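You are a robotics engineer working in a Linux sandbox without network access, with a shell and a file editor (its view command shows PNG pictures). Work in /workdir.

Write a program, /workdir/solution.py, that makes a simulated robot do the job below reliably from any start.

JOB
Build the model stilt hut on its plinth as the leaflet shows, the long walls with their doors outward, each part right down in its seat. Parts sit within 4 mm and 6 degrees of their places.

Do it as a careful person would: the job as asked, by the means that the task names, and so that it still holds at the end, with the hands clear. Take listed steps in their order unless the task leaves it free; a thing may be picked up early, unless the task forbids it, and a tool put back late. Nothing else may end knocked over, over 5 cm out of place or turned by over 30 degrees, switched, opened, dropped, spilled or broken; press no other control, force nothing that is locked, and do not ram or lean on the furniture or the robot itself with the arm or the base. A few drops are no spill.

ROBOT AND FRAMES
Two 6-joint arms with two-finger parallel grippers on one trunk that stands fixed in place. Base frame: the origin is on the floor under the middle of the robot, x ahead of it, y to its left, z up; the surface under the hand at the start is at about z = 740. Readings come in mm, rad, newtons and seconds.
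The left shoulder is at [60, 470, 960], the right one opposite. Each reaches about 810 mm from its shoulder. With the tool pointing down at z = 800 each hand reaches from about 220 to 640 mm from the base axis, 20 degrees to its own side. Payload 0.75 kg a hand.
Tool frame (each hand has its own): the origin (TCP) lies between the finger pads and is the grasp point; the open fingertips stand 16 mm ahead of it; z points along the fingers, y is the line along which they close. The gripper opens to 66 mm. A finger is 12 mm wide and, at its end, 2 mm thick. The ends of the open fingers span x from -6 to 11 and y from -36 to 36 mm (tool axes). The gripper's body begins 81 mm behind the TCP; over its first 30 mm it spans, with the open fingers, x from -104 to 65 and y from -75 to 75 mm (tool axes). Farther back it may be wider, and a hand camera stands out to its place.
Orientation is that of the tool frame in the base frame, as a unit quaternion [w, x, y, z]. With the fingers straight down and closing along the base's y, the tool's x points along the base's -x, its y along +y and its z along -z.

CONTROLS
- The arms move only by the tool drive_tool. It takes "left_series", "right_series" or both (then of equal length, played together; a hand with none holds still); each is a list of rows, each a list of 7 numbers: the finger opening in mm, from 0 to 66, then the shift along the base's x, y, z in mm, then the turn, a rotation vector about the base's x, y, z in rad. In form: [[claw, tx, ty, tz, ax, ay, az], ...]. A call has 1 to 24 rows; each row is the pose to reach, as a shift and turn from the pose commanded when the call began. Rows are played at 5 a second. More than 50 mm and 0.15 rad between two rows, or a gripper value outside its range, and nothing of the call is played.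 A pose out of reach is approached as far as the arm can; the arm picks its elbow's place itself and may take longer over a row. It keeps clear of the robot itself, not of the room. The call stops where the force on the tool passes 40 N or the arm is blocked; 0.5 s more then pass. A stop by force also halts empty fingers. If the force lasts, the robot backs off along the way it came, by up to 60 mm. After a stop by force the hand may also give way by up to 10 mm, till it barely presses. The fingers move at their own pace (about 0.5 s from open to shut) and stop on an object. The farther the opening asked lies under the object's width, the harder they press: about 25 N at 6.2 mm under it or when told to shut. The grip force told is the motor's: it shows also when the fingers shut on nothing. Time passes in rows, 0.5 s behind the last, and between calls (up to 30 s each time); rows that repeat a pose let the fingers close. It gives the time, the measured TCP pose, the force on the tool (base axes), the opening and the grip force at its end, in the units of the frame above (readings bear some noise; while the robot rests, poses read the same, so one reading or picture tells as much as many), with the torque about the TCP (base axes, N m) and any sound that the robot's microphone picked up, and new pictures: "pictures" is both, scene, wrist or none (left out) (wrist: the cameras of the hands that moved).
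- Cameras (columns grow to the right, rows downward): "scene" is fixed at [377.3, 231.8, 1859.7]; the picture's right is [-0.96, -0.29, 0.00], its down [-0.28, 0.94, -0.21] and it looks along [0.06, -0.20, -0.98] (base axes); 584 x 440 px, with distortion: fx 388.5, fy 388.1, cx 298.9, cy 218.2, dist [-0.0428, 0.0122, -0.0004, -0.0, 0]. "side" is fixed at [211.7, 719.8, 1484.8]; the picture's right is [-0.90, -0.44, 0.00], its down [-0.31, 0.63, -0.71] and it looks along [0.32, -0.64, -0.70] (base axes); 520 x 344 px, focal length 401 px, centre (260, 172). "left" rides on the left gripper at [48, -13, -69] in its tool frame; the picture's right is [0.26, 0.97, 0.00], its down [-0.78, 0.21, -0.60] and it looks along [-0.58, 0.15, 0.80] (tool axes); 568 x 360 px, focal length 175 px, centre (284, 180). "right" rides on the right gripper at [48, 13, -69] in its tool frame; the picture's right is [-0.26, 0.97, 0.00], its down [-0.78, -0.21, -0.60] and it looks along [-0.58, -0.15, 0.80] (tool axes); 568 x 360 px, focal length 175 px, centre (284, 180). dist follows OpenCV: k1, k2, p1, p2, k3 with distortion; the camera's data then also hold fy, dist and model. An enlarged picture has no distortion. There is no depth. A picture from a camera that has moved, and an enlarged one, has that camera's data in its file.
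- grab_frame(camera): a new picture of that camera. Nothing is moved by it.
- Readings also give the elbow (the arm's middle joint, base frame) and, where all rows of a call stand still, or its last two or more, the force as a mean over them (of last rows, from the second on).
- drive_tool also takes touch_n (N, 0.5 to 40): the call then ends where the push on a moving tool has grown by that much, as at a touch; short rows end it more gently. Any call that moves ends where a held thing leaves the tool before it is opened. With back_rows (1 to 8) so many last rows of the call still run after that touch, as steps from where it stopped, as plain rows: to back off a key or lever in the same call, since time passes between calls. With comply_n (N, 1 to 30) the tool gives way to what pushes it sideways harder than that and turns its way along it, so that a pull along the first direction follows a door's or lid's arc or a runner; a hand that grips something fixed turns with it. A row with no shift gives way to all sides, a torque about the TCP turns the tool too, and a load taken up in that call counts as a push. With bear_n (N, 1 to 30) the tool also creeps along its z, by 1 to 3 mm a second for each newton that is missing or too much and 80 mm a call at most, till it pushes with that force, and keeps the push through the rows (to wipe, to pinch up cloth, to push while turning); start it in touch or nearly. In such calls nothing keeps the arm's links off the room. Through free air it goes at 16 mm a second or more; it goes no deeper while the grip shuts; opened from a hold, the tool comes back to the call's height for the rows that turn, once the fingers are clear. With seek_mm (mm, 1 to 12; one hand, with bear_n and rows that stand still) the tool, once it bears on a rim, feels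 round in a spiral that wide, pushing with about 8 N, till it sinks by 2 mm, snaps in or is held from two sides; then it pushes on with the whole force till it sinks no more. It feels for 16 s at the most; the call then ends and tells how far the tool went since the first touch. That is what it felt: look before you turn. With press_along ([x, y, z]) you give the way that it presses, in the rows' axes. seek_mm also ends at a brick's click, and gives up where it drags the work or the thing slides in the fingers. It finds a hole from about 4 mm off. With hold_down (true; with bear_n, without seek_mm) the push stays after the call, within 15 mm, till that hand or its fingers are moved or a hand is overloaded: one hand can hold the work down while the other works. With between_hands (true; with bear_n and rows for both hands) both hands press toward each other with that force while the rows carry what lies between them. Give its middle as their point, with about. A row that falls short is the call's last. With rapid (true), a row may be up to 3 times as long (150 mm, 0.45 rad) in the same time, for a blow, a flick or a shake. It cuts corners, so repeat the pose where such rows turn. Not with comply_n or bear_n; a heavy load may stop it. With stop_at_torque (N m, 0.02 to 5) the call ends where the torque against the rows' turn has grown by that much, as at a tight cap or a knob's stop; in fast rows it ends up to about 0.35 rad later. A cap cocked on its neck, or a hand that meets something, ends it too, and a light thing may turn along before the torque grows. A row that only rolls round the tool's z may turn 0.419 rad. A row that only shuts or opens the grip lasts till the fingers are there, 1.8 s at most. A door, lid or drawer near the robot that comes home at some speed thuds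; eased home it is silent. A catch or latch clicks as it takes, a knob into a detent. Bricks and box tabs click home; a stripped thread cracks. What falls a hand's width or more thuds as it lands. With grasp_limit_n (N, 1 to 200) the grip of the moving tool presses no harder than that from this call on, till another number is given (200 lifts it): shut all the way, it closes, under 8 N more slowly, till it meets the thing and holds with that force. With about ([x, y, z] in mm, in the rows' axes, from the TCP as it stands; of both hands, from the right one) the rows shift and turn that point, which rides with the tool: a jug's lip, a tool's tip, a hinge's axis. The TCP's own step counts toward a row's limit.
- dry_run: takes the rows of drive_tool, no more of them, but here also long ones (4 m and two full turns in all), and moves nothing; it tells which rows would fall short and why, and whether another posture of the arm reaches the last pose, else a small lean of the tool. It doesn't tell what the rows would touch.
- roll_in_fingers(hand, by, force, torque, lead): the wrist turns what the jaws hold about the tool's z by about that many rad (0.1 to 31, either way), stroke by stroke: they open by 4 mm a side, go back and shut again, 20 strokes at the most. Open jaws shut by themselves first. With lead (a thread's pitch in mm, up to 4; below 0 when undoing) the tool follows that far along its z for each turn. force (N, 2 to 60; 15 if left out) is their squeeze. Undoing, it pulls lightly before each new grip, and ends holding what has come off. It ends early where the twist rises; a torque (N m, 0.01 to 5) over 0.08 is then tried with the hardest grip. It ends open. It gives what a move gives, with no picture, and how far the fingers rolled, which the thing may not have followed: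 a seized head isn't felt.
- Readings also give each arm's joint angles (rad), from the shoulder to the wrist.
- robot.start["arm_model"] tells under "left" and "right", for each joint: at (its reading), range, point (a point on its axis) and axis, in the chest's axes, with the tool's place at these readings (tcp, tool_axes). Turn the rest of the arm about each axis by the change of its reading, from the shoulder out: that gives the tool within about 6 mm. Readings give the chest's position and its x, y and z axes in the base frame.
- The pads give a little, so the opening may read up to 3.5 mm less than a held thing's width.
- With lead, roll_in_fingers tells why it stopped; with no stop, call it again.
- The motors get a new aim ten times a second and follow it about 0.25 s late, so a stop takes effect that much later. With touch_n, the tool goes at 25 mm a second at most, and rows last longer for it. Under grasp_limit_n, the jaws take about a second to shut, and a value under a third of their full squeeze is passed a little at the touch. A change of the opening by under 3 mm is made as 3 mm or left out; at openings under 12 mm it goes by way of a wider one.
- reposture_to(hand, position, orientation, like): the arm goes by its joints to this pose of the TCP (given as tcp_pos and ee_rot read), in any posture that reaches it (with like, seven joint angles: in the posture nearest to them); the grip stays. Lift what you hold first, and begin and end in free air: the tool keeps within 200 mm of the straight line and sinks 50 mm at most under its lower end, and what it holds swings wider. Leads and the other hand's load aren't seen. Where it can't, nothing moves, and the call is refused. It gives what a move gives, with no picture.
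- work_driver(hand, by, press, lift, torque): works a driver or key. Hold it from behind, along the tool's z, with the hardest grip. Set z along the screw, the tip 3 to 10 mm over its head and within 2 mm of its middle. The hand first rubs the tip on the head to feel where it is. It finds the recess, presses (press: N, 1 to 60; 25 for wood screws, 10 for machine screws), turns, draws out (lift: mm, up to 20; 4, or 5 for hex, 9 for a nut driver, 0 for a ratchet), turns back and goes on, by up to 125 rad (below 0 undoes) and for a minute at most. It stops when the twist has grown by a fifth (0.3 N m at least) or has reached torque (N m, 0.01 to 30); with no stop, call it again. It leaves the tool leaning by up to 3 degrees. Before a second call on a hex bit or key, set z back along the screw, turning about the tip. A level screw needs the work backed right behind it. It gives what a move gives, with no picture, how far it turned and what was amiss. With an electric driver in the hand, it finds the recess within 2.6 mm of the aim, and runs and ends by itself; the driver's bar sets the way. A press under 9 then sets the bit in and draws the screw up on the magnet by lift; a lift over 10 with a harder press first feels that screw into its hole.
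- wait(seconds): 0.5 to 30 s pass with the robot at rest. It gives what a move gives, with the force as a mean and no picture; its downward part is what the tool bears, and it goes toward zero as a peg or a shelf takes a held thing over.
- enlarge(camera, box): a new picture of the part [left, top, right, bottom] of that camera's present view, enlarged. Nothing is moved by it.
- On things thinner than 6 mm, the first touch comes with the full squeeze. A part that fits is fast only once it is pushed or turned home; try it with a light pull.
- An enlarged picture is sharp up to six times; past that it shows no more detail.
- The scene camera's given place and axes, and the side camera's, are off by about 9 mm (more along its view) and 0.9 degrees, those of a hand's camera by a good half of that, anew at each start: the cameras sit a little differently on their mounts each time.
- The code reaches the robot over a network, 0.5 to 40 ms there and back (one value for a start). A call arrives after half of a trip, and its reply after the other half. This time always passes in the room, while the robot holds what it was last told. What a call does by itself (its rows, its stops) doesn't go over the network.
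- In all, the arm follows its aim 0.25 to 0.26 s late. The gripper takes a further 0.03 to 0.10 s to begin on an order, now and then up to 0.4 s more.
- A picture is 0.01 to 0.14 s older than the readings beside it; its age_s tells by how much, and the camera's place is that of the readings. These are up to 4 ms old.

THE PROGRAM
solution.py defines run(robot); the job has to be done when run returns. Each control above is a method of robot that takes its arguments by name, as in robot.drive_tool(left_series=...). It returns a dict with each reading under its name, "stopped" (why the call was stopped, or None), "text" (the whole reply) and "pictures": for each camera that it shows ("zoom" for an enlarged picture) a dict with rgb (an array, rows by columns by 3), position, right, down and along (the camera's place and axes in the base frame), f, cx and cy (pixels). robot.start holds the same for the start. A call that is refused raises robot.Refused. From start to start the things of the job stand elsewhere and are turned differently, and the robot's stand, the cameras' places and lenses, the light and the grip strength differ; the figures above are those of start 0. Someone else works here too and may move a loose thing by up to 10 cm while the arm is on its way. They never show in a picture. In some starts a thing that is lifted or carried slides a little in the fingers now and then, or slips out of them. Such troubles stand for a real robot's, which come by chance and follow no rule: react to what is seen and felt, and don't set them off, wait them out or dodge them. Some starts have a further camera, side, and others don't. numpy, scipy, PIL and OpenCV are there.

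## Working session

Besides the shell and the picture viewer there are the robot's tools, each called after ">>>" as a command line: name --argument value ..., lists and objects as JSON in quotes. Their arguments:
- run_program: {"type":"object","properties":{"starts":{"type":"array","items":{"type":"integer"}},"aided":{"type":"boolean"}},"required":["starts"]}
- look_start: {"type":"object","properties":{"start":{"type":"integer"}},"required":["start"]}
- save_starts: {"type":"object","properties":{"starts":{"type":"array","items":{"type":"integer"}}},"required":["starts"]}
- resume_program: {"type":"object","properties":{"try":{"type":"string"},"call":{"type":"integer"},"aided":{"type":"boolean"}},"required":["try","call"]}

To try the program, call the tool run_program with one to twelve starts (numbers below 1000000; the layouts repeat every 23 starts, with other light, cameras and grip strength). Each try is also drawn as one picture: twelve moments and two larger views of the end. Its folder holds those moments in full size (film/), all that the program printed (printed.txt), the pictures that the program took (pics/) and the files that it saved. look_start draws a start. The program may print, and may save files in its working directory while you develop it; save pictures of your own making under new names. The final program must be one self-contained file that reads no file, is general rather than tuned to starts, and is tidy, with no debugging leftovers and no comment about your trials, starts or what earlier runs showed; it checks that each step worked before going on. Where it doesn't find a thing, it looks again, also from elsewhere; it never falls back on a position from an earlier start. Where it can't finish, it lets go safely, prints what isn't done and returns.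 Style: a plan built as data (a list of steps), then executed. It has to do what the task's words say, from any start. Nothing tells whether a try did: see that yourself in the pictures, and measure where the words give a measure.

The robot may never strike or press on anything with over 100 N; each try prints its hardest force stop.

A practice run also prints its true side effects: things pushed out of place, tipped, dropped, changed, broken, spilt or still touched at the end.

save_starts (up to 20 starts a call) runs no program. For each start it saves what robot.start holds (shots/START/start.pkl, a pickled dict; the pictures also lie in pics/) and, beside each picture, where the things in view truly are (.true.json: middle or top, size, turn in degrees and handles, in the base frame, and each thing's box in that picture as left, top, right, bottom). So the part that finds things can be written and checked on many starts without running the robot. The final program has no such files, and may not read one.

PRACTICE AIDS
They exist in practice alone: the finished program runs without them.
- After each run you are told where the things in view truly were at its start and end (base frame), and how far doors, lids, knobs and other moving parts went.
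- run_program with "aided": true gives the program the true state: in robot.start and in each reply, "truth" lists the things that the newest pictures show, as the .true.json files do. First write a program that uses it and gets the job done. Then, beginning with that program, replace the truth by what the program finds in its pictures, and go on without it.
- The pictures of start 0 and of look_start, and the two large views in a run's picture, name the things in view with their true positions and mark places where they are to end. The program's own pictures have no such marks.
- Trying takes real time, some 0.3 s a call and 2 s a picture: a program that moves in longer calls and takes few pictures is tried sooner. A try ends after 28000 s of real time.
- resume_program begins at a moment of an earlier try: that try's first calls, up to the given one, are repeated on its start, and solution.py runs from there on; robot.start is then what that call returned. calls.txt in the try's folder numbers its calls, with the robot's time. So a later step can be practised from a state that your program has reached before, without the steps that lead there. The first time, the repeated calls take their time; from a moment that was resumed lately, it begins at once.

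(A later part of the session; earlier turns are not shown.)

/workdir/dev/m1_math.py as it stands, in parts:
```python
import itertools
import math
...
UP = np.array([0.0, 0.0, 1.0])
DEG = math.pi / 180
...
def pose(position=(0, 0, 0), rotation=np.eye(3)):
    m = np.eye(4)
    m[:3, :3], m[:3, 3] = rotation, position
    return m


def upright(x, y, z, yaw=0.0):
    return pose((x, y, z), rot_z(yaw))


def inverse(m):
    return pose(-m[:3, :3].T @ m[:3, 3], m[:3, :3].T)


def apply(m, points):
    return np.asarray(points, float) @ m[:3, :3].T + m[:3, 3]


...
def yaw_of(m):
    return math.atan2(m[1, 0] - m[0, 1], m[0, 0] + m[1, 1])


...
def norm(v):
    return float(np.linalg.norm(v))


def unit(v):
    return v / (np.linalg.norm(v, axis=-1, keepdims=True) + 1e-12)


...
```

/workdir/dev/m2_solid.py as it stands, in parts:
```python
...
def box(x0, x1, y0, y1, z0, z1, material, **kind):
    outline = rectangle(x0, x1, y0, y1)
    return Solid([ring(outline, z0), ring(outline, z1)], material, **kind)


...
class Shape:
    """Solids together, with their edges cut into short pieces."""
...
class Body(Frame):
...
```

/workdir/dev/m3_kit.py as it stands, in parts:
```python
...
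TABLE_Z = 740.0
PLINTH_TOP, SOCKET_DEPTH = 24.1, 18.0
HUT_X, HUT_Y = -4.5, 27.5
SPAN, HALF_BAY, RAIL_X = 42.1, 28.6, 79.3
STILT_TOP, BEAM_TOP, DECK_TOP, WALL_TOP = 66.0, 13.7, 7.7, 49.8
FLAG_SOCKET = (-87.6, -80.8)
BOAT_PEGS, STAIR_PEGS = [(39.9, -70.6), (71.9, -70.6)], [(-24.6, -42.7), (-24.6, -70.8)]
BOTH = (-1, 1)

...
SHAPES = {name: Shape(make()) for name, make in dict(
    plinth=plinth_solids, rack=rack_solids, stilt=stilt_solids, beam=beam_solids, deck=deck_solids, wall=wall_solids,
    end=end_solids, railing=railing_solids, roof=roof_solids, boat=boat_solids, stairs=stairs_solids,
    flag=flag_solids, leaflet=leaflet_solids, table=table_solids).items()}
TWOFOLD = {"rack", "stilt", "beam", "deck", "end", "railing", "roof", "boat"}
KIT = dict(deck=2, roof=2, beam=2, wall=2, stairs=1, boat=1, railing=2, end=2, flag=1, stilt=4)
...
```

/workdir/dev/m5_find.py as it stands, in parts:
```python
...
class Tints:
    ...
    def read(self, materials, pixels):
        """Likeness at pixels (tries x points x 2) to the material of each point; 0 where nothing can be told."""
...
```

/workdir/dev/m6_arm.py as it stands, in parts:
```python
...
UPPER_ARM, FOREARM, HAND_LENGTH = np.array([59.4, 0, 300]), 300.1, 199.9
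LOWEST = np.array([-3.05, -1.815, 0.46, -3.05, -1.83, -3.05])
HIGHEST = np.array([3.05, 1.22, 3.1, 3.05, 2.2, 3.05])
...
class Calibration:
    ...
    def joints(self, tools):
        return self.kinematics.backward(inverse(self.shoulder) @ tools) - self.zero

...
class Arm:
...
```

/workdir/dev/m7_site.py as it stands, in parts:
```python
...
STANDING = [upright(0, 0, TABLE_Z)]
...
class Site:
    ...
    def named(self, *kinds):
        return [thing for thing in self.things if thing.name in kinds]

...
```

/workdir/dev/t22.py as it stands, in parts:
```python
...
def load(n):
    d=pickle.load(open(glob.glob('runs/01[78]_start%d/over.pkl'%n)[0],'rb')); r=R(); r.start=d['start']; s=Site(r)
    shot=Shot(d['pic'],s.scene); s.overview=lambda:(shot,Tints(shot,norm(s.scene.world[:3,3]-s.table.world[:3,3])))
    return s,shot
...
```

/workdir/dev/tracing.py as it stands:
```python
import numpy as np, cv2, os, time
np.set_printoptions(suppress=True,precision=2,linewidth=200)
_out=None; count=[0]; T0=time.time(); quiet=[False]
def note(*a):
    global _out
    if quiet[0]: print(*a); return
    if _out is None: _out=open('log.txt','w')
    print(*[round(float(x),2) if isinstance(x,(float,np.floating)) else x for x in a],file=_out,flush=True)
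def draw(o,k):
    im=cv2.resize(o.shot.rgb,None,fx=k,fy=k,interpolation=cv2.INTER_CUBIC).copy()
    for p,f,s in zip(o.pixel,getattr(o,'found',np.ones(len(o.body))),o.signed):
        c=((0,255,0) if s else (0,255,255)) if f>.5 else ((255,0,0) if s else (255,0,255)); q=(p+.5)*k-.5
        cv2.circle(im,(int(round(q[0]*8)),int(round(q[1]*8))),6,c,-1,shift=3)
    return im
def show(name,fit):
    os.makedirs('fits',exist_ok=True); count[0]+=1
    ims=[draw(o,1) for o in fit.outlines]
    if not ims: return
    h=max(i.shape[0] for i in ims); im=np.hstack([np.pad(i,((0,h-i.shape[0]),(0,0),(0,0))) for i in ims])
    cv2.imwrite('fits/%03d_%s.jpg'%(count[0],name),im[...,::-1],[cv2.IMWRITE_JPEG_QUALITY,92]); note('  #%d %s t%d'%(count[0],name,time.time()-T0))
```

View /workdir/v/a.png

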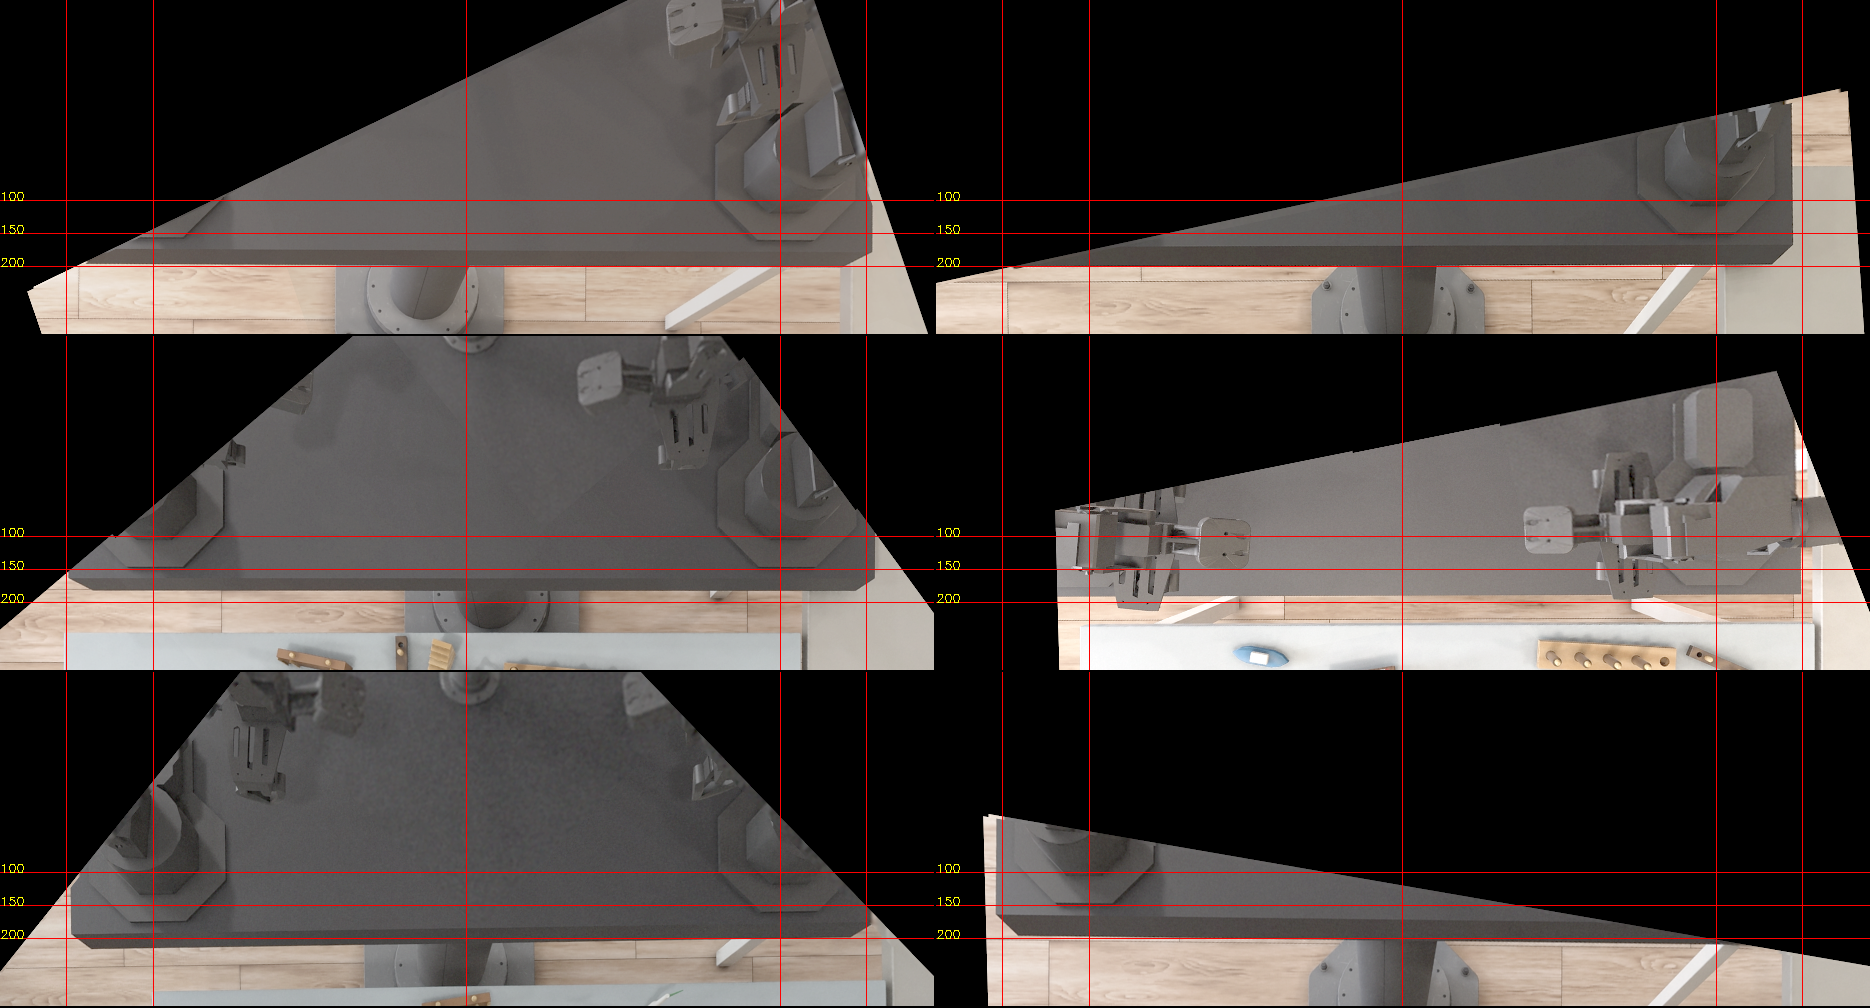

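```bash
cd /workdir && cat >> dev/m3_kit.py <<'EOF'


class Seat:
    """A part's place on the plinth, how deep it sinks into it, and the seats that guide it at points (x, y)."""

    def __init__(self, label, kind, x, y, z, depth, guides=(), yaw=0.0):
        self.label, self.kind, self.depth, self.guides = label, kind, depth, guides
        self.place, self.part, self.home = upright(x, y, z, yaw), None, None
        turns = 24 if kind == "stilt" else 2 if kind in TWOFOLD else 1
        self.variants = [self.place @ upright(0, 0, 0, 2 * math.pi * i / turns) for i in range(turns)]


def leaflet_stages():
    """The seats, grouped and ordered as the leaflet's steps."""
    across, along = {-1: "left", 1: "right"}, {-1: "front", 1: "back"}
    foot = PLINTH_TOP - SOCKET_DEPTH
    floor = foot + STILT_TOP + BEAM_TOP + DECK_TOP
    at = lambda x, y: (HUT_X + x, HUT_Y + y)
    stilts = {(i, j): Seat(f"{along[j]} {across[i]} stilt", "stilt", *at(i * SPAN, j * SPAN), foot, SOCKET_DEPTH)
              for i in BOTH for j in BOTH}
    beams = {i: Seat(f"{across[i]} beam", "beam", *at(i * SPAN, 0), foot + STILT_TOP, 11.0,
                     [(stilts[i, j], at(i * SPAN, j * SPAN)) for j in BOTH]) for i in BOTH}
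    on_beams = lambda j: [(beams[i], at(i * SPAN, j * HALF_BAY)) for i in BOTH]
    decks = {j: Seat(f"{along[j]} deck board", "deck", *at(0, j * HALF_BAY), floor - DECK_TOP, 15.7, on_beams(j)) for j in BOTH}
    walls = {j: Seat(f"{along[j]} long wall", "wall", *at(0, j * HALF_BAY), floor, 8.0, on_beams(j), (j + 1) * math.pi / 2)
             for j in BOTH}
    between = lambda guides, x: [(guides[j], at(x, j * HALF_BAY)) for j in BOTH]
    ends = [Seat(f"{across[i]} end wall", "end", *at(i * SPAN, 0), floor, WALL_TOP, between(walls, i * SPAN)) for i in BOTH]
    railings = [Seat(f"{across[i]} railing", "railing", *at(i * RAIL_X, 0), floor, 7.35, between(decks, i * RAIL_X)) for i in BOTH]
    roofs = [Seat(f"{across[i]} roof half", "roof", *at(i * HALF_BAY, 0), floor + WALL_TOP, 7.5, between(walls, i * HALF_BAY))
             for i in BOTH]
    yard = [Seat("boat", "boat", *np.mean(BOAT_PEGS, 0), PLINTH_TOP, 7.0), Seat("stairs", "stairs", *STAIRS_AT, PLINTH_TOP, 7.0)]
    flag = [Seat("flagpole", "flag", *FLAG_SOCKET, foot, SOCKET_DEPTH)]
    return [list(stilts.values()), list(beams.values()), list(decks.values()), list(walls.values()), ends, railings, roofs, yard, flag]
EOF
sed -i 's/^BOTH = (-1, 1)/STAIRS_AT = (-24.6, -60.5)\nBOTH = (-1, 1)/' dev/m3_kit.py
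cat > dev/m8_plan.py <<'EOF'
from m7_site import *
# ---------------------------------------------------------------- room for the hand

FINGER_RINGS = [(16, -2.6, 7.3, 0.2, 1.75), (-24, -16.1, 16.5, 0.2, 19.5), (-52, -27, 27, 0.2, 29), (-78, -25, 25, 0.2, 39)]
PLATFORM = Body("platform", Shape([box(-300, 195, -620, 620, 700, 838, "black", drawn=False)]), np.eye(4))


def skin(x0, x1, y0, y1, z0, z1, pitch):
    """Points all over a box."""
    lines = [np.linspace(a, b, math.ceil(abs(b - a) / pitch) + 1) for a, b in ((x0, x1), (y0, y1), (z0, z1))]
    points = np.stack(np.meshgrid(*lines), -1).reshape(-1, 3)
    on_face = ((points == (x0, y0, z0)) | (points == (x1, y1, z1)))[:, :2 + (z0 != z1)]
    return points[on_face.any(1)]


def finger_points():
    rings, heights = np.array(FINGER_RINGS[::-1]), (16, 13, 9, 5, 0, -5, -11, -17, -24, -31, -38, -45, -52, -60, -69, -78)
    one = np.vstack([skin(*(np.interp(z, rings[:, 0], column) for column in rings.T[1:]), z, z, 6 - z / 12) for z in heights])
    return np.vstack([one, one * (1, -1, 1)])


def palm_points(side):
    boxes = [(-32, 28, -79, 79, -108, -78), (28, 64, -13 * side - 13, -13 * side + 13, -97, -70),
             (-112, -58, -27, 27, -139, -99), (-58, 22, -34, 34, -139, -108), (-34, 34, -38, 38, -235, -139)]
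    return np.vstack([skin(*b, 16 if b[5] > -139 else 25) for b in boxes])


FINGER_POINTS, PALM_POINTS = finger_points(), {side: palm_points(side) for side in BOTH}


def placed(tools, points):
    return points @ tools[..., :3, :3].swapaxes(-1, -2) + tools[..., None, :3, 3]


def placed_fingers(tools, openings):
    apart = np.sign(FINGER_POINTS[:, 1:2]) * (np.reshape(openings, (-1, 1)) / 2 * tools[:, :3, 1])[:, None]
    return placed(tools, FINGER_POINTS) + apart


class Relief:
    """The height of all that stands on the table, on a grid of millimetres."""

    def __init__(self, bodies, low=(100, -760), size=(880, 1520)):
        self.low, self.grown = np.array(low), {0: np.full(size, TABLE_Z, np.float32)}
        for body in bodies:
            world = body.world
            for solid in body.shape.solids:
                if not solid.paint:
                    self.raise_by(solid, world)

    def raise_by(self, solid, world):
        corners, height = apply(world, solid.corners)[:, :2] - self.low, self.grown[0]
        first, last = (np.clip(np.rint(c), 0, height.shape).astype(int) for c in (corners.min(0), corners.max(0) + 1))
        x, y = np.meshgrid(*(np.arange(a, b, dtype=np.float32) + c for a, b, c in zip(first, last, self.low)), indexing="ij")
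        top, bottom = np.full(x.shape, np.inf), np.full(x.shape, -np.inf)
        for normal, offset in zip(solid.normals @ world[:3, :3].T, solid.offsets):
            level = (offset + normal @ world[:3, 3] - normal[0] * x - normal[1] * y) / math.copysign(max(abs(normal[2]), 1e-6), normal[2])
            top, bottom = (np.minimum(top, level), bottom) if math.copysign(1, normal[2]) > 0 else (top, np.maximum(bottom, level))
        cells = height[first[0]:last[0], first[1]:last[1]]
        cells[top >= bottom] = np.maximum(cells, top)[top >= bottom]

    def heights(self, points, margin):
        """The greatest height within a margin round each point."""
        pitch = 1 if margin < 9 else 4
        if margin not in self.grown:
            cells = cv2.dilate(self.grown[0], np.ones((pitch, pitch)))[pitch // 2::pitch, pitch // 2::pitch]
            self.grown[margin] = cv2.dilate(cells, cv2.getStructuringElement(cv2.MORPH_ELLIPSE, (2 * (margin // pitch) + 1,) * 2))
        height = self.grown[margin]
        x, y = (np.clip(((points[..., i] - self.low[i] + 0.5) / pitch).astype(np.int32), 0, height.shape[i] - 1) for i in (0, 1))
        return height[x, y]

    def lift(self, points, margin, over):
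        """By how much each cloud of points has to rise to keep a margin sideways and another one upward."""
        return (self.heights(points, margin) + over - points[..., 2]).max(-1)

    def hand_lift(self, arm, tools, openings, margin):
        return np.maximum(self.lift(placed_fingers(tools, openings), margin, 1.0),
                          self.lift(placed(tools, PALM_POINTS[arm.side]), 8 if margin < 4 else 12, 2 + margin))


# ---------------------------------------------------------------- grasps

TILTS = np.array([0, 12, 24, 34, 43, 51, 58]) * DEG
PAD = np.array([(2.35 + x - 0.06 * (16 - z), 0, z) for z in np.arange(-5, 16, 2.0) for x in np.arange(-11, 12, 2.0)
                if abs(x) < 5 + 0.28 * (16 - z)])
TIP = np.array([2.35, 0, 16])


def grip(axis, x, y, z, yaw=0.0):
    """A box of a part whose two faces across this axis take the finger pads."""
    low, high = np.array([(-r, r) if np.isscalar(r) else r for r in (x, y, z)], float).T
    return upright(0, 0, 0, yaw) @ pose((low + high) / 2), (high - low) / 2, axis


GRIPS = dict(
    stilt=[grip(1, 3.5, 6.95, (30, 66), i * 15 * DEG) for i in range(12)],
    flag=[grip(1, 3.5, 6.9, (26, 60), i * 15 * DEG) for i in range(12)],
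    beam=[grip(0, 8.95, 45, (0, BEAM_TOP)), grip(2, 8.95, 22, (0, BEAM_TOP))],
    deck=[grip(1, 60, 28.15, (0, DECK_TOP))],
    wall=[grip(1, 29, 7.05, (0, WALL_TOP)), grip(2, 22, 7.05, (0, WALL_TOP))],
    end=[grip(axis, 6.95, 20.65, (0, 49)) for axis in range(3)],
    railing=[grip(0, 5.85, 45, (24.1, 31.8)), grip(2, 5.85, 45, (0, 31.8))],
    roof=[grip(1, 27.6, 6.8, (33.9, 44.4)), grip(0, 27.85, 14, (0, 29)), grip(2, 27.6, 6.8, (0, 44.4))],
    boat=[grip(1, 20, 13, (0, 14.1)), grip(0, 13.8, 7.8, (14.1, 23.2)), grip(2, 13.8, 7.8, (0, 23.2))],
    stairs=[grip(0, 15, (-13, 30.2), (0, 29.6)), grip(0, 15, (4.5, 30.2), (20, 49.3))])


def poses_of(positions, rotation):
    poses = np.tile(pose((0, 0, 0), rotation), (len(positions), 1, 1))
    poses[:, :3, 3] = positions
    return poses


def clear_of_itself(kind, place, tools, widths):
    """Whether the fingers, just off its faces, can come down on a part and leave it upward."""
    middle = apply(place, SHAPES[kind].middle)
    relief = Relief([Body(kind, SHAPES[kind], place)], np.rint(middle[:2] - 120), (240, 240))
    return (relief.lift(placed_fingers(tools, widths + 2.4), 0, 0.5) < 0) & (relief.lift(placed(tools, PALM_POINTS[1]), 8, 4) < 0)


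class Grasps:
    """The ways to take a part that rests in some pose: tool poses in the part's frame, with widths and costs."""

    def __init__(self, kind, rest):
        found = [g for centre, half, axis in GRIPS[kind] if abs((rest @ centre)[2, axis]) < 0.2
                 for g in self.on_faces(kind, rest, rest @ centre, half, axis)]
        tools, widths, costs = (np.concatenate(column) for column in zip(*found)) if found else (np.zeros((0, 4, 4)), *np.zeros((2, 0)))
        keep = clear_of_itself(kind, rest, tools, widths)
        self.tools, self.widths, self.costs = inverse(rest) @ tools[keep], widths[keep], costs[keep]

    @staticmethod
    def on_faces(kind, rest, centre, half, axis):
        level = unit(np.cross(centre[:3, axis], UP))
        length, height = abs(level @ centre[:3, :3]) @ half, abs(centre[2, :3]) @ half
        bites = sorted({min(bite, 2 * height - 1.8) for bite in (9, 15, 24)})
        steps = np.linspace(-1, 1, 2 * int(length // 11) + 1) * (length - 7) * (length >= 11)
        for tilt, way in itertools.product(np.union1d(-TILTS, TILTS), BOTH):
            closing = way * centre[:3, axis]
            ahead = math.sin(tilt) * level + math.cos(tilt) * np.cross(centre[:3, axis], level)
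            rotation = np.array([np.cross(closing, ahead), closing, ahead]).T
            lowest = (rotation @ TIP)[2] - 5 * abs(rotation[2, 0])
            spots = np.array([centre[:3, 3] + (step - rotation @ (2, 0, 8) @ level) * level + (height - bite - lowest) * UP
                              for step in steps for bite in bites])
            tools = poses_of(spots, rotation)
            pads = placed(tools, PAD)
            on = (abs(placed(inverse(centre), pads)) <= half + 1e-6).all(-1)
            area = 4.0 * on.sum(1)
            touch = (pads * on[..., None]).sum(1) / (on.sum(1)[:, None] + 1e-9)
            lever = np.linalg.norm(touch - apply(rest, SHAPES[kind].core), axis=1)
            cost = 70 / (area + 1) + (lever / 40) ** 2
            yield tools[area > 50], np.full(len(tools), 2 * half[axis])[area > 50], cost[area > 50]

    def some(self, rows):
        other = copy.copy(self)
        other.tools, other.widths, other.costs = self.tools[rows], self.widths[rows], self.costs[rows]
        return other


def strain(arm, tools):
    """The cost of tool poses to an arm: infinite out of reach, high near the ends of the joints' ranges."""
    q = arm.truth.joints(tools) + arm.truth.zero
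    room = np.minimum(q - LOWEST, HIGHEST - q)
    room[..., 4] = np.minimum(room[..., 4], q[..., 4] - 0.15)
    wrist = tools[..., :2, 3] - HAND_LENGTH * tools[..., :2, 2] - arm.shoulder[:2, 3]
    cost = 1.5 * np.exp(-np.maximum(room, 0) / 0.17).sum(-1) + 0.5 * (np.arccos(np.clip(-tools[..., 2, 2], -1, 1)) / (45 * DEG)) ** 2
    return np.where((room.min(-1) > 0.07) & (np.linalg.norm(wrist, axis=-1) > 170), cost, np.inf)


def raised(tools, heights):
    tools = tools.copy()
    tools[..., 2, 3] += heights
    return tools


def rate_tools(arm, relief, tools, openings, rise, spare=0.0):
    """Costs of tool poses that the hand has to leave straight upward, and how far above each it may have to stay."""
    cost, lift = np.maximum(strain(arm, tools), strain(arm, raised(tools, rise))), np.zeros(len(tools))
    rows = np.flatnonzero(np.isfinite(cost))
    extra = np.full(len(tools), np.inf)
    for margin, penalty in ((2, 1.2), (4, 0.4), (7, 0.0)):
        needed = np.maximum(relief.hand_lift(arm, tools[rows], openings[rows], margin), 0)
        rows, needed = rows[needed <= spare], needed[needed <= spare]
        price = penalty + 0.5 * (needed > 0) + 1.5 * needed / max(spare, 1)
        better = price < extra[rows]
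        extra[rows[better]], lift[rows[better]] = price[better], needed[better]
    return cost + extra, lift
EOF
sed -i 's/^import itertools/import copy\nimport itertools/' dev/m1_math.py
cat > dev/t26.py <<'EOF'
"seat-side and pick-side feasibility on all layouts"
import sys; sys.path.insert(0,'/workdir/dev')
from t22 import *
from m8_plan import *
print(len(FINGER_POINTS),len(PALM_POINTS[1]),len(PAD))
t=time.time(); G={k:Grasps(k,STANDING[0]) for k in KIT}; print({k:len(g.costs) for k,g in G.items()},time.time()-t)
def world(n):
    s,shot=load(n); tab,cam,th=pickle.load(open('v/lay%d.pkl'%n,'rb')); s.table.local=tab; s.things=[Body(k,SHAPES[k],m) for k,m in th]
    return s,[Arm(s.robot,h) for h in('left','right')]
def one(n):
    s,arms=world(n); P=s.named('plinth')[0]; fixed=s.named('plinth','leaflet','rack'); out=''; t=time.time()
    for stage in leaflet_stages():
        for seat in sorted(stage,key=lambda e:-(P.world@e.place)[0,3]):
            R=Relief(fixed+[PLATFORM]); g=G[seat.kind]; best=[]
            for a in arms:
                c=[]
                for v in seat.variants[:2 if seat.kind!='stilt' else 1]:
                    c.append(rate_tools(a,R,P.world@v@g.tools,np.minimum(66,g.widths+5),seat.depth+12,seat.depth-4.5 if seat.kind!='end' else 38)[0]+g.costs)
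                best.append(np.min(c))
            out+=' %s%s'%(seat.kind[:2],'/'.join('%.0f'%b if b<99 else '-' for b in best)); fixed.append(Body(seat.kind,SHAPES[seat.kind],P.world@seat.place))
    return '%d (%d,%d,%d) t%.0f'%(n,*P.world[:2,3],yaw_of(P.world)/DEG,time.time()-t)+out
if __name__=='__main__':
    ns=[int(a) for a in sys.argv[1:]] or range(23,46)
    with mp.Pool(2) as p:
        for r in p.imap(one,ns): print(r,flush=True)
EOF
python3 dev/t26.py
```

```text
432 428 88
{'deck': 66, 'roof': 318, 'beam': 356, 'wall': 268, 'stairs': 420, 'boat': 142, 'railing': 88, 'end': 296, 'flag': 322, 'stilt': 936} 0.24311351776123047
23 (535,0,-96) t1 st2/4 st4/2 st1/2 st2/1 be1/- be3/1 de-/- de-/- wa-/3 wa2/1 en2/- en4/2 ra3/- ra-/3 ro1/3 ro-/2 st1/2 bo2/1 fl1/2
24 (470,-75,83) t1 st1/1 st3/1 st1/1 st2/1 be1/1 be-/1 de-/1 de5/3 wa2/0 wa1/0 en2/1 en3/1 ra3/3 ra-/1 ro1/0 ro2/1 bo-/- st-/- fl-/1
25 (570,59,-90) t1 st2/- st3/- st1/- st1/2 be1/- be2/- de-/- de-/- wa-/- wa1/- en2/- en3/- ra3/- ra4/4 ro1/- ro-/- st1/- bo2/2 fl1/-
26 (469,-25,-87) t1 st2/1 st1/2 st1/1 st1/1 be-/1 be1/1 de-/4 de4/3 wa1/1 wa1/1 en3/1 en2/2 ra-/2 ra2/4 ro2/1 ro2/2 st1/1 bo-/1 fl1/3
27 (518,44,-85) t1 st2/2 st1/- st1/1 st1/2 be2/2 be1/- de-/- de3/- wa1/- wa1/2 en3/3 en1/- ra4/3 ra2/- ro1/2 ro2/- st1/2 bo2/1 fl1/3
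28 (518,51,-91) t1 st1/- st2/2 st1/2 st1/1 be1/- be1/2 de-/- de4/- wa2/- wa1/2 en1/- en2/3 ra2/- ra4/3 ro1/- ro2/2 st1/- bo2/2 fl1/2
29 (545,-23,-92) t1 st2/3 st-/2 st1/2 st2/1 be2/- be-/1 de-/- de-/- wa-/3 wa2/1 en3/- en-/2 ra3/- ra-/3 ro1/3 ro-/2 st1/1 bo-/1 fl1/3
30 (497,103,-87) t1 st1/3 st1/- st1/2 st1/4 be1/- be1/- de2/- de3/- wa1/- wa1/3 en1/- en1/- ra3/4 ra2/- ro1/- ro1/- st1/- bo1/2 fl1/-
31 (535,-136,-91) t1 st-/1 st-/1 st3/1 st-/1 be-/1 be-/1 de-/3 de-/3 wa-/1 wa-/1 en-/2 en-/1 ra5/3 ra-/2 ro-/1 ro-/2 st-/1 bo-/1 fl1/1
32 (600,-19,-90) t1 st-/- st-/3 st2/2 st3/1 be3/- be-/2 de-/- de-/- wa-/- wa-/- en4/- en-/3 ra3/- ra-/3 ro-/- ro-/- st2/2 bo-/1 fl1/2
33 (524,-55,-84) t1 st-/1 st2/2 st2/1 st1/1 be-/1 be2/1 de-/- de-/4 wa-/3 wa2/1 en-/1 en3/2 ra-/2 ra3/4 ro-/1 ro2/3 st2/1 bo-/1 fl1/2
34 (500,-87,-89) t1 st-/1 st2/1 st3/1 st1/1 be-/1 be3/1 de-/3 de-/3 wa-/1 wa2/1 en-/1 en3/2 ra-/2 ra3/3 ro-/0 ro3/2 st2/1 bo-/1 fl1/2
35 (537,-86,1) t1 st-/1 st2/2 st2/1 st1/1 be-/2 be1/1 de-/2 de-/5 wa-/1 wa2/1 en-/3 en3/1 ra-/5 ra3/2 ro-/1 ro-/2 bo-/2 st-/1 fl-/1
36 (548,-20,-90) t1 st2/4 st-/2 st1/2 st2/1 be2/- be-/1 de-/- de-/- wa-/- wa2/1 en3/- en-/2 ra3/- ra-/3 ro2/2 ro-/2 st1/1 bo-/1 fl1/3
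37 (464,-63,-90) t1 st2/1 st3/1 st1/1 st2/1 be1/1 be-/1 de-/2 de-/3 wa2/1 wa1/1 en2/2 en4/1 ra3/3 ra-/2 ro1/1 ro3/1 st1/1 bo-/1 fl1/2
38 (493,-93,-92) t1 st3/1 st-/1 st1/1 st3/1 be2/1 be-/1 de-/2 de-/3 wa-/1 wa2/1 en4/2 en-/1 ra3/3 ra-/2 ro3/1 ro-/1 st2/1 bo-/1 fl1/2
39 (425,32,-167) t1 st1/1 st1/1 st1/1 st1/1 be1/1 be1/1 de4/1 de3/4 wa1/1 wa1/1 en1/2 en1/1 ra3/4 ra2/2 ro1/1 ro2/1 st1/- bo1/2 fl1/-
40 (474,75,175) t1 st1/2 st1/1 st1/2 st1/1 be1/2 be1/1 de1/- de3/- wa1/- wa1/1 en2/3 en1/2 ra3/4 ra1/3 ro1/1 ro1/2 st1/- bo1/- fl2/-
41 (470,66,-89) t1 st1/2 st1/- st1/1 st1/2 be1/2 be1/- de2/- de3/- wa1/3 wa1/1 en1/3 en1/- ra3/3 ra2/- ro1/2 ro1/4 st1/- bo1/1 fl1/2
42 (552,-147,96) t1 st-/1 st-/1 st-/1 st2/1 be-/1 be-/1 de-/2 de-/3 wa-/1 wa-/0 en-/1 en-/1 ra-/1 ra-/2 ro-/0 ro-/1 bo-/- st-/- fl-/2
43 (501,20,-89) t1 st2/2 st1/3 st1/1 st1/2 be2/1 be1/- de-/- de4/- wa2/3 wa1/1 en3/2 en1/- ra4/3 ra2/- ro1/1 ro2/4 st1/1 bo2/1 fl1/2
44 (582,23,-89) t1 st-/4 st2/- st2/2 st1/3 be-/3 be1/- de-/- de-/- wa-/- wa2/- en-/4 en2/- ra-/3 ra3/- ro-/- ro4/- st1/- bo-/2 fl1/3
45 (574,-12,-104) t1 st4/- st-/2 st1/2 st2/1 be2/- be3/2 de-/- de-/- wa-/3 wa-/1 en3/- en5/3 ra3/- ra-/3 ro1/3 ro-/2 st1/- bo2/2 fl1/3
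```

```bash
cd /workdir && python3 - <<'EOF'
s=open('dev/m8_plan.py').read()
s=s.replace("min(bite, 2 * height - 1.8)","min(bite, 2 * height - 1.2)").replace("area > 50","area > 30").replace("TILTS = np.array([0, 12, 24, 34, 43, 51, 58]) * DEG","TILTS = np.array([0, 12, 23, 32, 40, 46, 51, 57]) * DEG")
open('dev/m8_plan.py','w').write(s)
s=open('dev/t26.py').read()
s=s.replace('''    return s,[Arm''','''    T=[t for t in json.load(open('shots/%d/pics/000_scene.true.json'%(n-23))) ] if 0 else None
    x,y,yaw=TRUE[n-23]; P=s.named('plinth')[0].world; D=upright(x,y,740,yaw_of(P))@inverse(P)
    for b in s.things+[s.table]: b.local=D@b.local
    return s,[Arm''')
s=s.replace('def world(n)','''TRUE=[(528,5,0),(474,-74,0),(572,59,0),(469,-38,0),(522,50,0),(531,44,0),(541,-27,0),(492,90,0),(542,-121,0),(577,-20,0),(546,-51,0),(507,-75,0),(540,-84,0),(548,-25,0),(478,-70,0),(485,-102,0),(419,25,0),(477,76,0),(458,73,0),(546,-133,0),(484,24,0),(577,30,0),(581,-11,0)]
def world(n)''')
open('dev/t26.py','w').write(s)
EOF
python3 dev/t26.py
```

```text
432 428 88
{'deck': 232, 'roof': 540, 'beam': 424, 'wall': 314, 'stairs': 504, 'boat': 170, 'railing': 248, 'end': 352, 'flag': 368, 'stilt': 1080} 0.29153871536254883
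23 (528,5,-96) t1 st2/4 st3/2 st1/2 st2/1 be1/- be2/1 de-/3 de4/4 wa-/2 wa1/1 en2/- en3/2 ra2/- ra4/3 ro1/2 ro-/2 st1/2 bo2/1 fl1/2
24 (473,-74,83) t1 st1/1 st3/1 st1/1 st2/1 be1/1 be-/1 de3/1 de3/3 wa2/1 wa1/0 en2/1 en3/1 ra2/3 ra-/1 ro1/0 ro2/1 bo-/- st-/- fl-/1
25 (572,59,-90) t1 st2/- st3/- st1/- st1/2 be1/- be2/- de-/- de4/- wa-/- wa1/- en2/- en3/- ra2/- ra4/3 ro1/- ro-/- st1/- bo2/2 fl1/-
26 (469,-38,-87) t1 st2/1 st1/2 st2/1 st1/1 be-/1 be1/1 de2/2 de3/3 wa1/1 wa1/1 en3/1 en2/2 ra-/2 ra2/3 ro2/1 ro2/2 st1/1 bo-/1 fl1/3
27 (521,50,-85) t1 st2/2 st1/- st1/1 st1/2 be2/2 be1/- de2/- de3/5 wa1/- wa1/2 en3/3 en1/- ra4/3 ra2/- ro1/2 ro2/- st1/2 bo2/1 fl1/2
28 (530,44,-91) t1 st1/- st2/2 st1/2 st1/1 be1/- be2/2 de3/- de3/4 wa2/- wa1/2 en1/- en3/3 ra2/- ra4/3 ro1/- ro2/2 st1/- bo2/1 fl1/2
29 (540,-26,-92) t1 st2/3 st-/2 st1/2 st2/1 be2/3 be-/1 de-/3 de4/3 wa-/3 wa2/1 en3/- en-/2 ra3/- ra-/2 ro1/2 ro-/2 st1/1 bo-/1 fl1/3
30 (492,90,-87) t1 st1/3 st1/- st1/1 st1/3 be1/3 be1/- de2/- de3/5 wa1/- wa1/2 en2/4 en1/- ra3/3 ra2/- ro1/3 ro1/- st1/- bo1/2 fl1/3
31 (542,-121,-91) t1 st-/2 st-/1 st2/1 st-/1 be-/1 be-/1 de-/2 de-/3 wa-/1 wa-/1 en-/2 en-/1 ra4/3 ra-/2 ro-/1 ro-/2 st-/1 bo-/1 fl1/2
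32 (577,-20,-90) t1 st3/- st-/2 st1/2 st3/1 be2/- be-/2 de-/- de6/4 wa-/- wa-/2 en3/- en-/3 ra3/- ra-/3 ro2/- ro-/3 st1/2 bo-/1 fl1/2
33 (546,-51,-84) t1 st-/2 st2/3 st3/1 st1/1 be-/1 be3/2 de-/- de4/4 wa-/- wa2/1 en-/2 en4/3 ra-/2 ra3/4 ro-/1 ro2/5 st2/1 bo-/1 fl1/2
34 (507,-75,-89) t1 st-/1 st2/2 st3/1 st1/1 be-/1 be2/1 de-/2 de4/3 wa-/1 wa2/1 en-/1 en3/2 ra-/2 ra3/3 ro-/1 ro2/2 st2/1 bo-/1 fl1/2
35 (539,-84,1) t1 st-/1 st2/2 st2/1 st1/1 be-/2 be2/1 de-/2 de4/3 wa-/1 wa2/1 en-/3 en3/1 ra-/- ra3/2 ro-/1 ro3/1 bo-/2 st-/1 fl-/1
36 (548,-25,-90) t1 st2/3 st-/2 st1/2 st2/1 be2/3 be-/1 de-/5 de4/4 wa-/- wa2/1 en3/- en-/2 ra3/- ra-/2 ro2/2 ro-/2 st1/1 bo-/1 fl1/2
37 (478,-70,-90) t1 st2/1 st-/1 st1/1 st2/1 be2/1 be-/1 de4/2 de4/3 wa3/1 wa1/1 en3/2 en-/1 ra3/3 ra-/2 ro2/1 ro4/1 st1/1 bo-/1 fl1/3
38 (485,-102,-92) t1 st2/1 st-/1 st1/1 st3/1 be3/1 be-/1 de-/2 de4/3 wa-/1 wa2/0 en4/1 en-/1 ra3/3 ra-/1 ro3/1 ro-/1 st2/1 bo-/1 fl1/1
39 (419,25,-167) t1 st1/1 st1/1 st1/1 st1/1 be1/1 be1/1 de2/1 de3/3 wa2/1 wa1/1 en1/2 en1/1 ra2/3 ra2/1 ro1/1 ro2/1 st1/- bo1/3 fl1/-
40 (477,75,175) t1 st1/2 st1/1 st1/2 st1/1 be1/2 be1/1 de1/- de3/4 wa1/- wa1/1 en2/3 en1/2 ra3/4 ra1/2 ro1/1 ro1/2 st1/- bo1/- fl2/-
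41 (457,73,-89) t1 st1/2 st1/6 st1/1 st1/2 be1/2 be1/- de1/3 de3/4 wa1/2 wa0/1 en1/3 en1/- ra3/3 ra1/- ro1/2 ro1/4 st1/- bo1/1 fl1/2
42 (546,-133,96) t1 st-/1 st5/1 st-/1 st2/1 be-/1 be-/1 de-/2 de5/3 wa-/1 wa3/0 en-/1 en4/1 ra-/1 ra-/2 ro-/0 ro3/1 bo-/- st-/- fl-/2
43 (484,23,-89) t1 st2/2 st1/3 st1/1 st1/2 be1/1 be1/- de2/3 de3/3 wa1/2 wa1/1 en2/2 en1/4 ra4/2 ra2/- ro1/1 ro2/2 st1/1 bo2/1 fl1/2
44 (576,29,-89) t1 st-/4 st2/- st2/2 st1/3 be4/3 be1/- de-/- de4/- wa-/- wa2/- en-/4 en2/- ra-/3 ra3/- ro3/- ro3/- st1/- bo3/2 fl1/3
45 (581,-11,-104) t1 st5/- st-/2 st2/3 st2/1 be2/- be3/3 de-/4 de-/4 wa-/3 wa-/1 en3/- en-/3 ra3/- ra-/3 ro1/3 ro-/2 st1/- bo2/2 fl1/3
```

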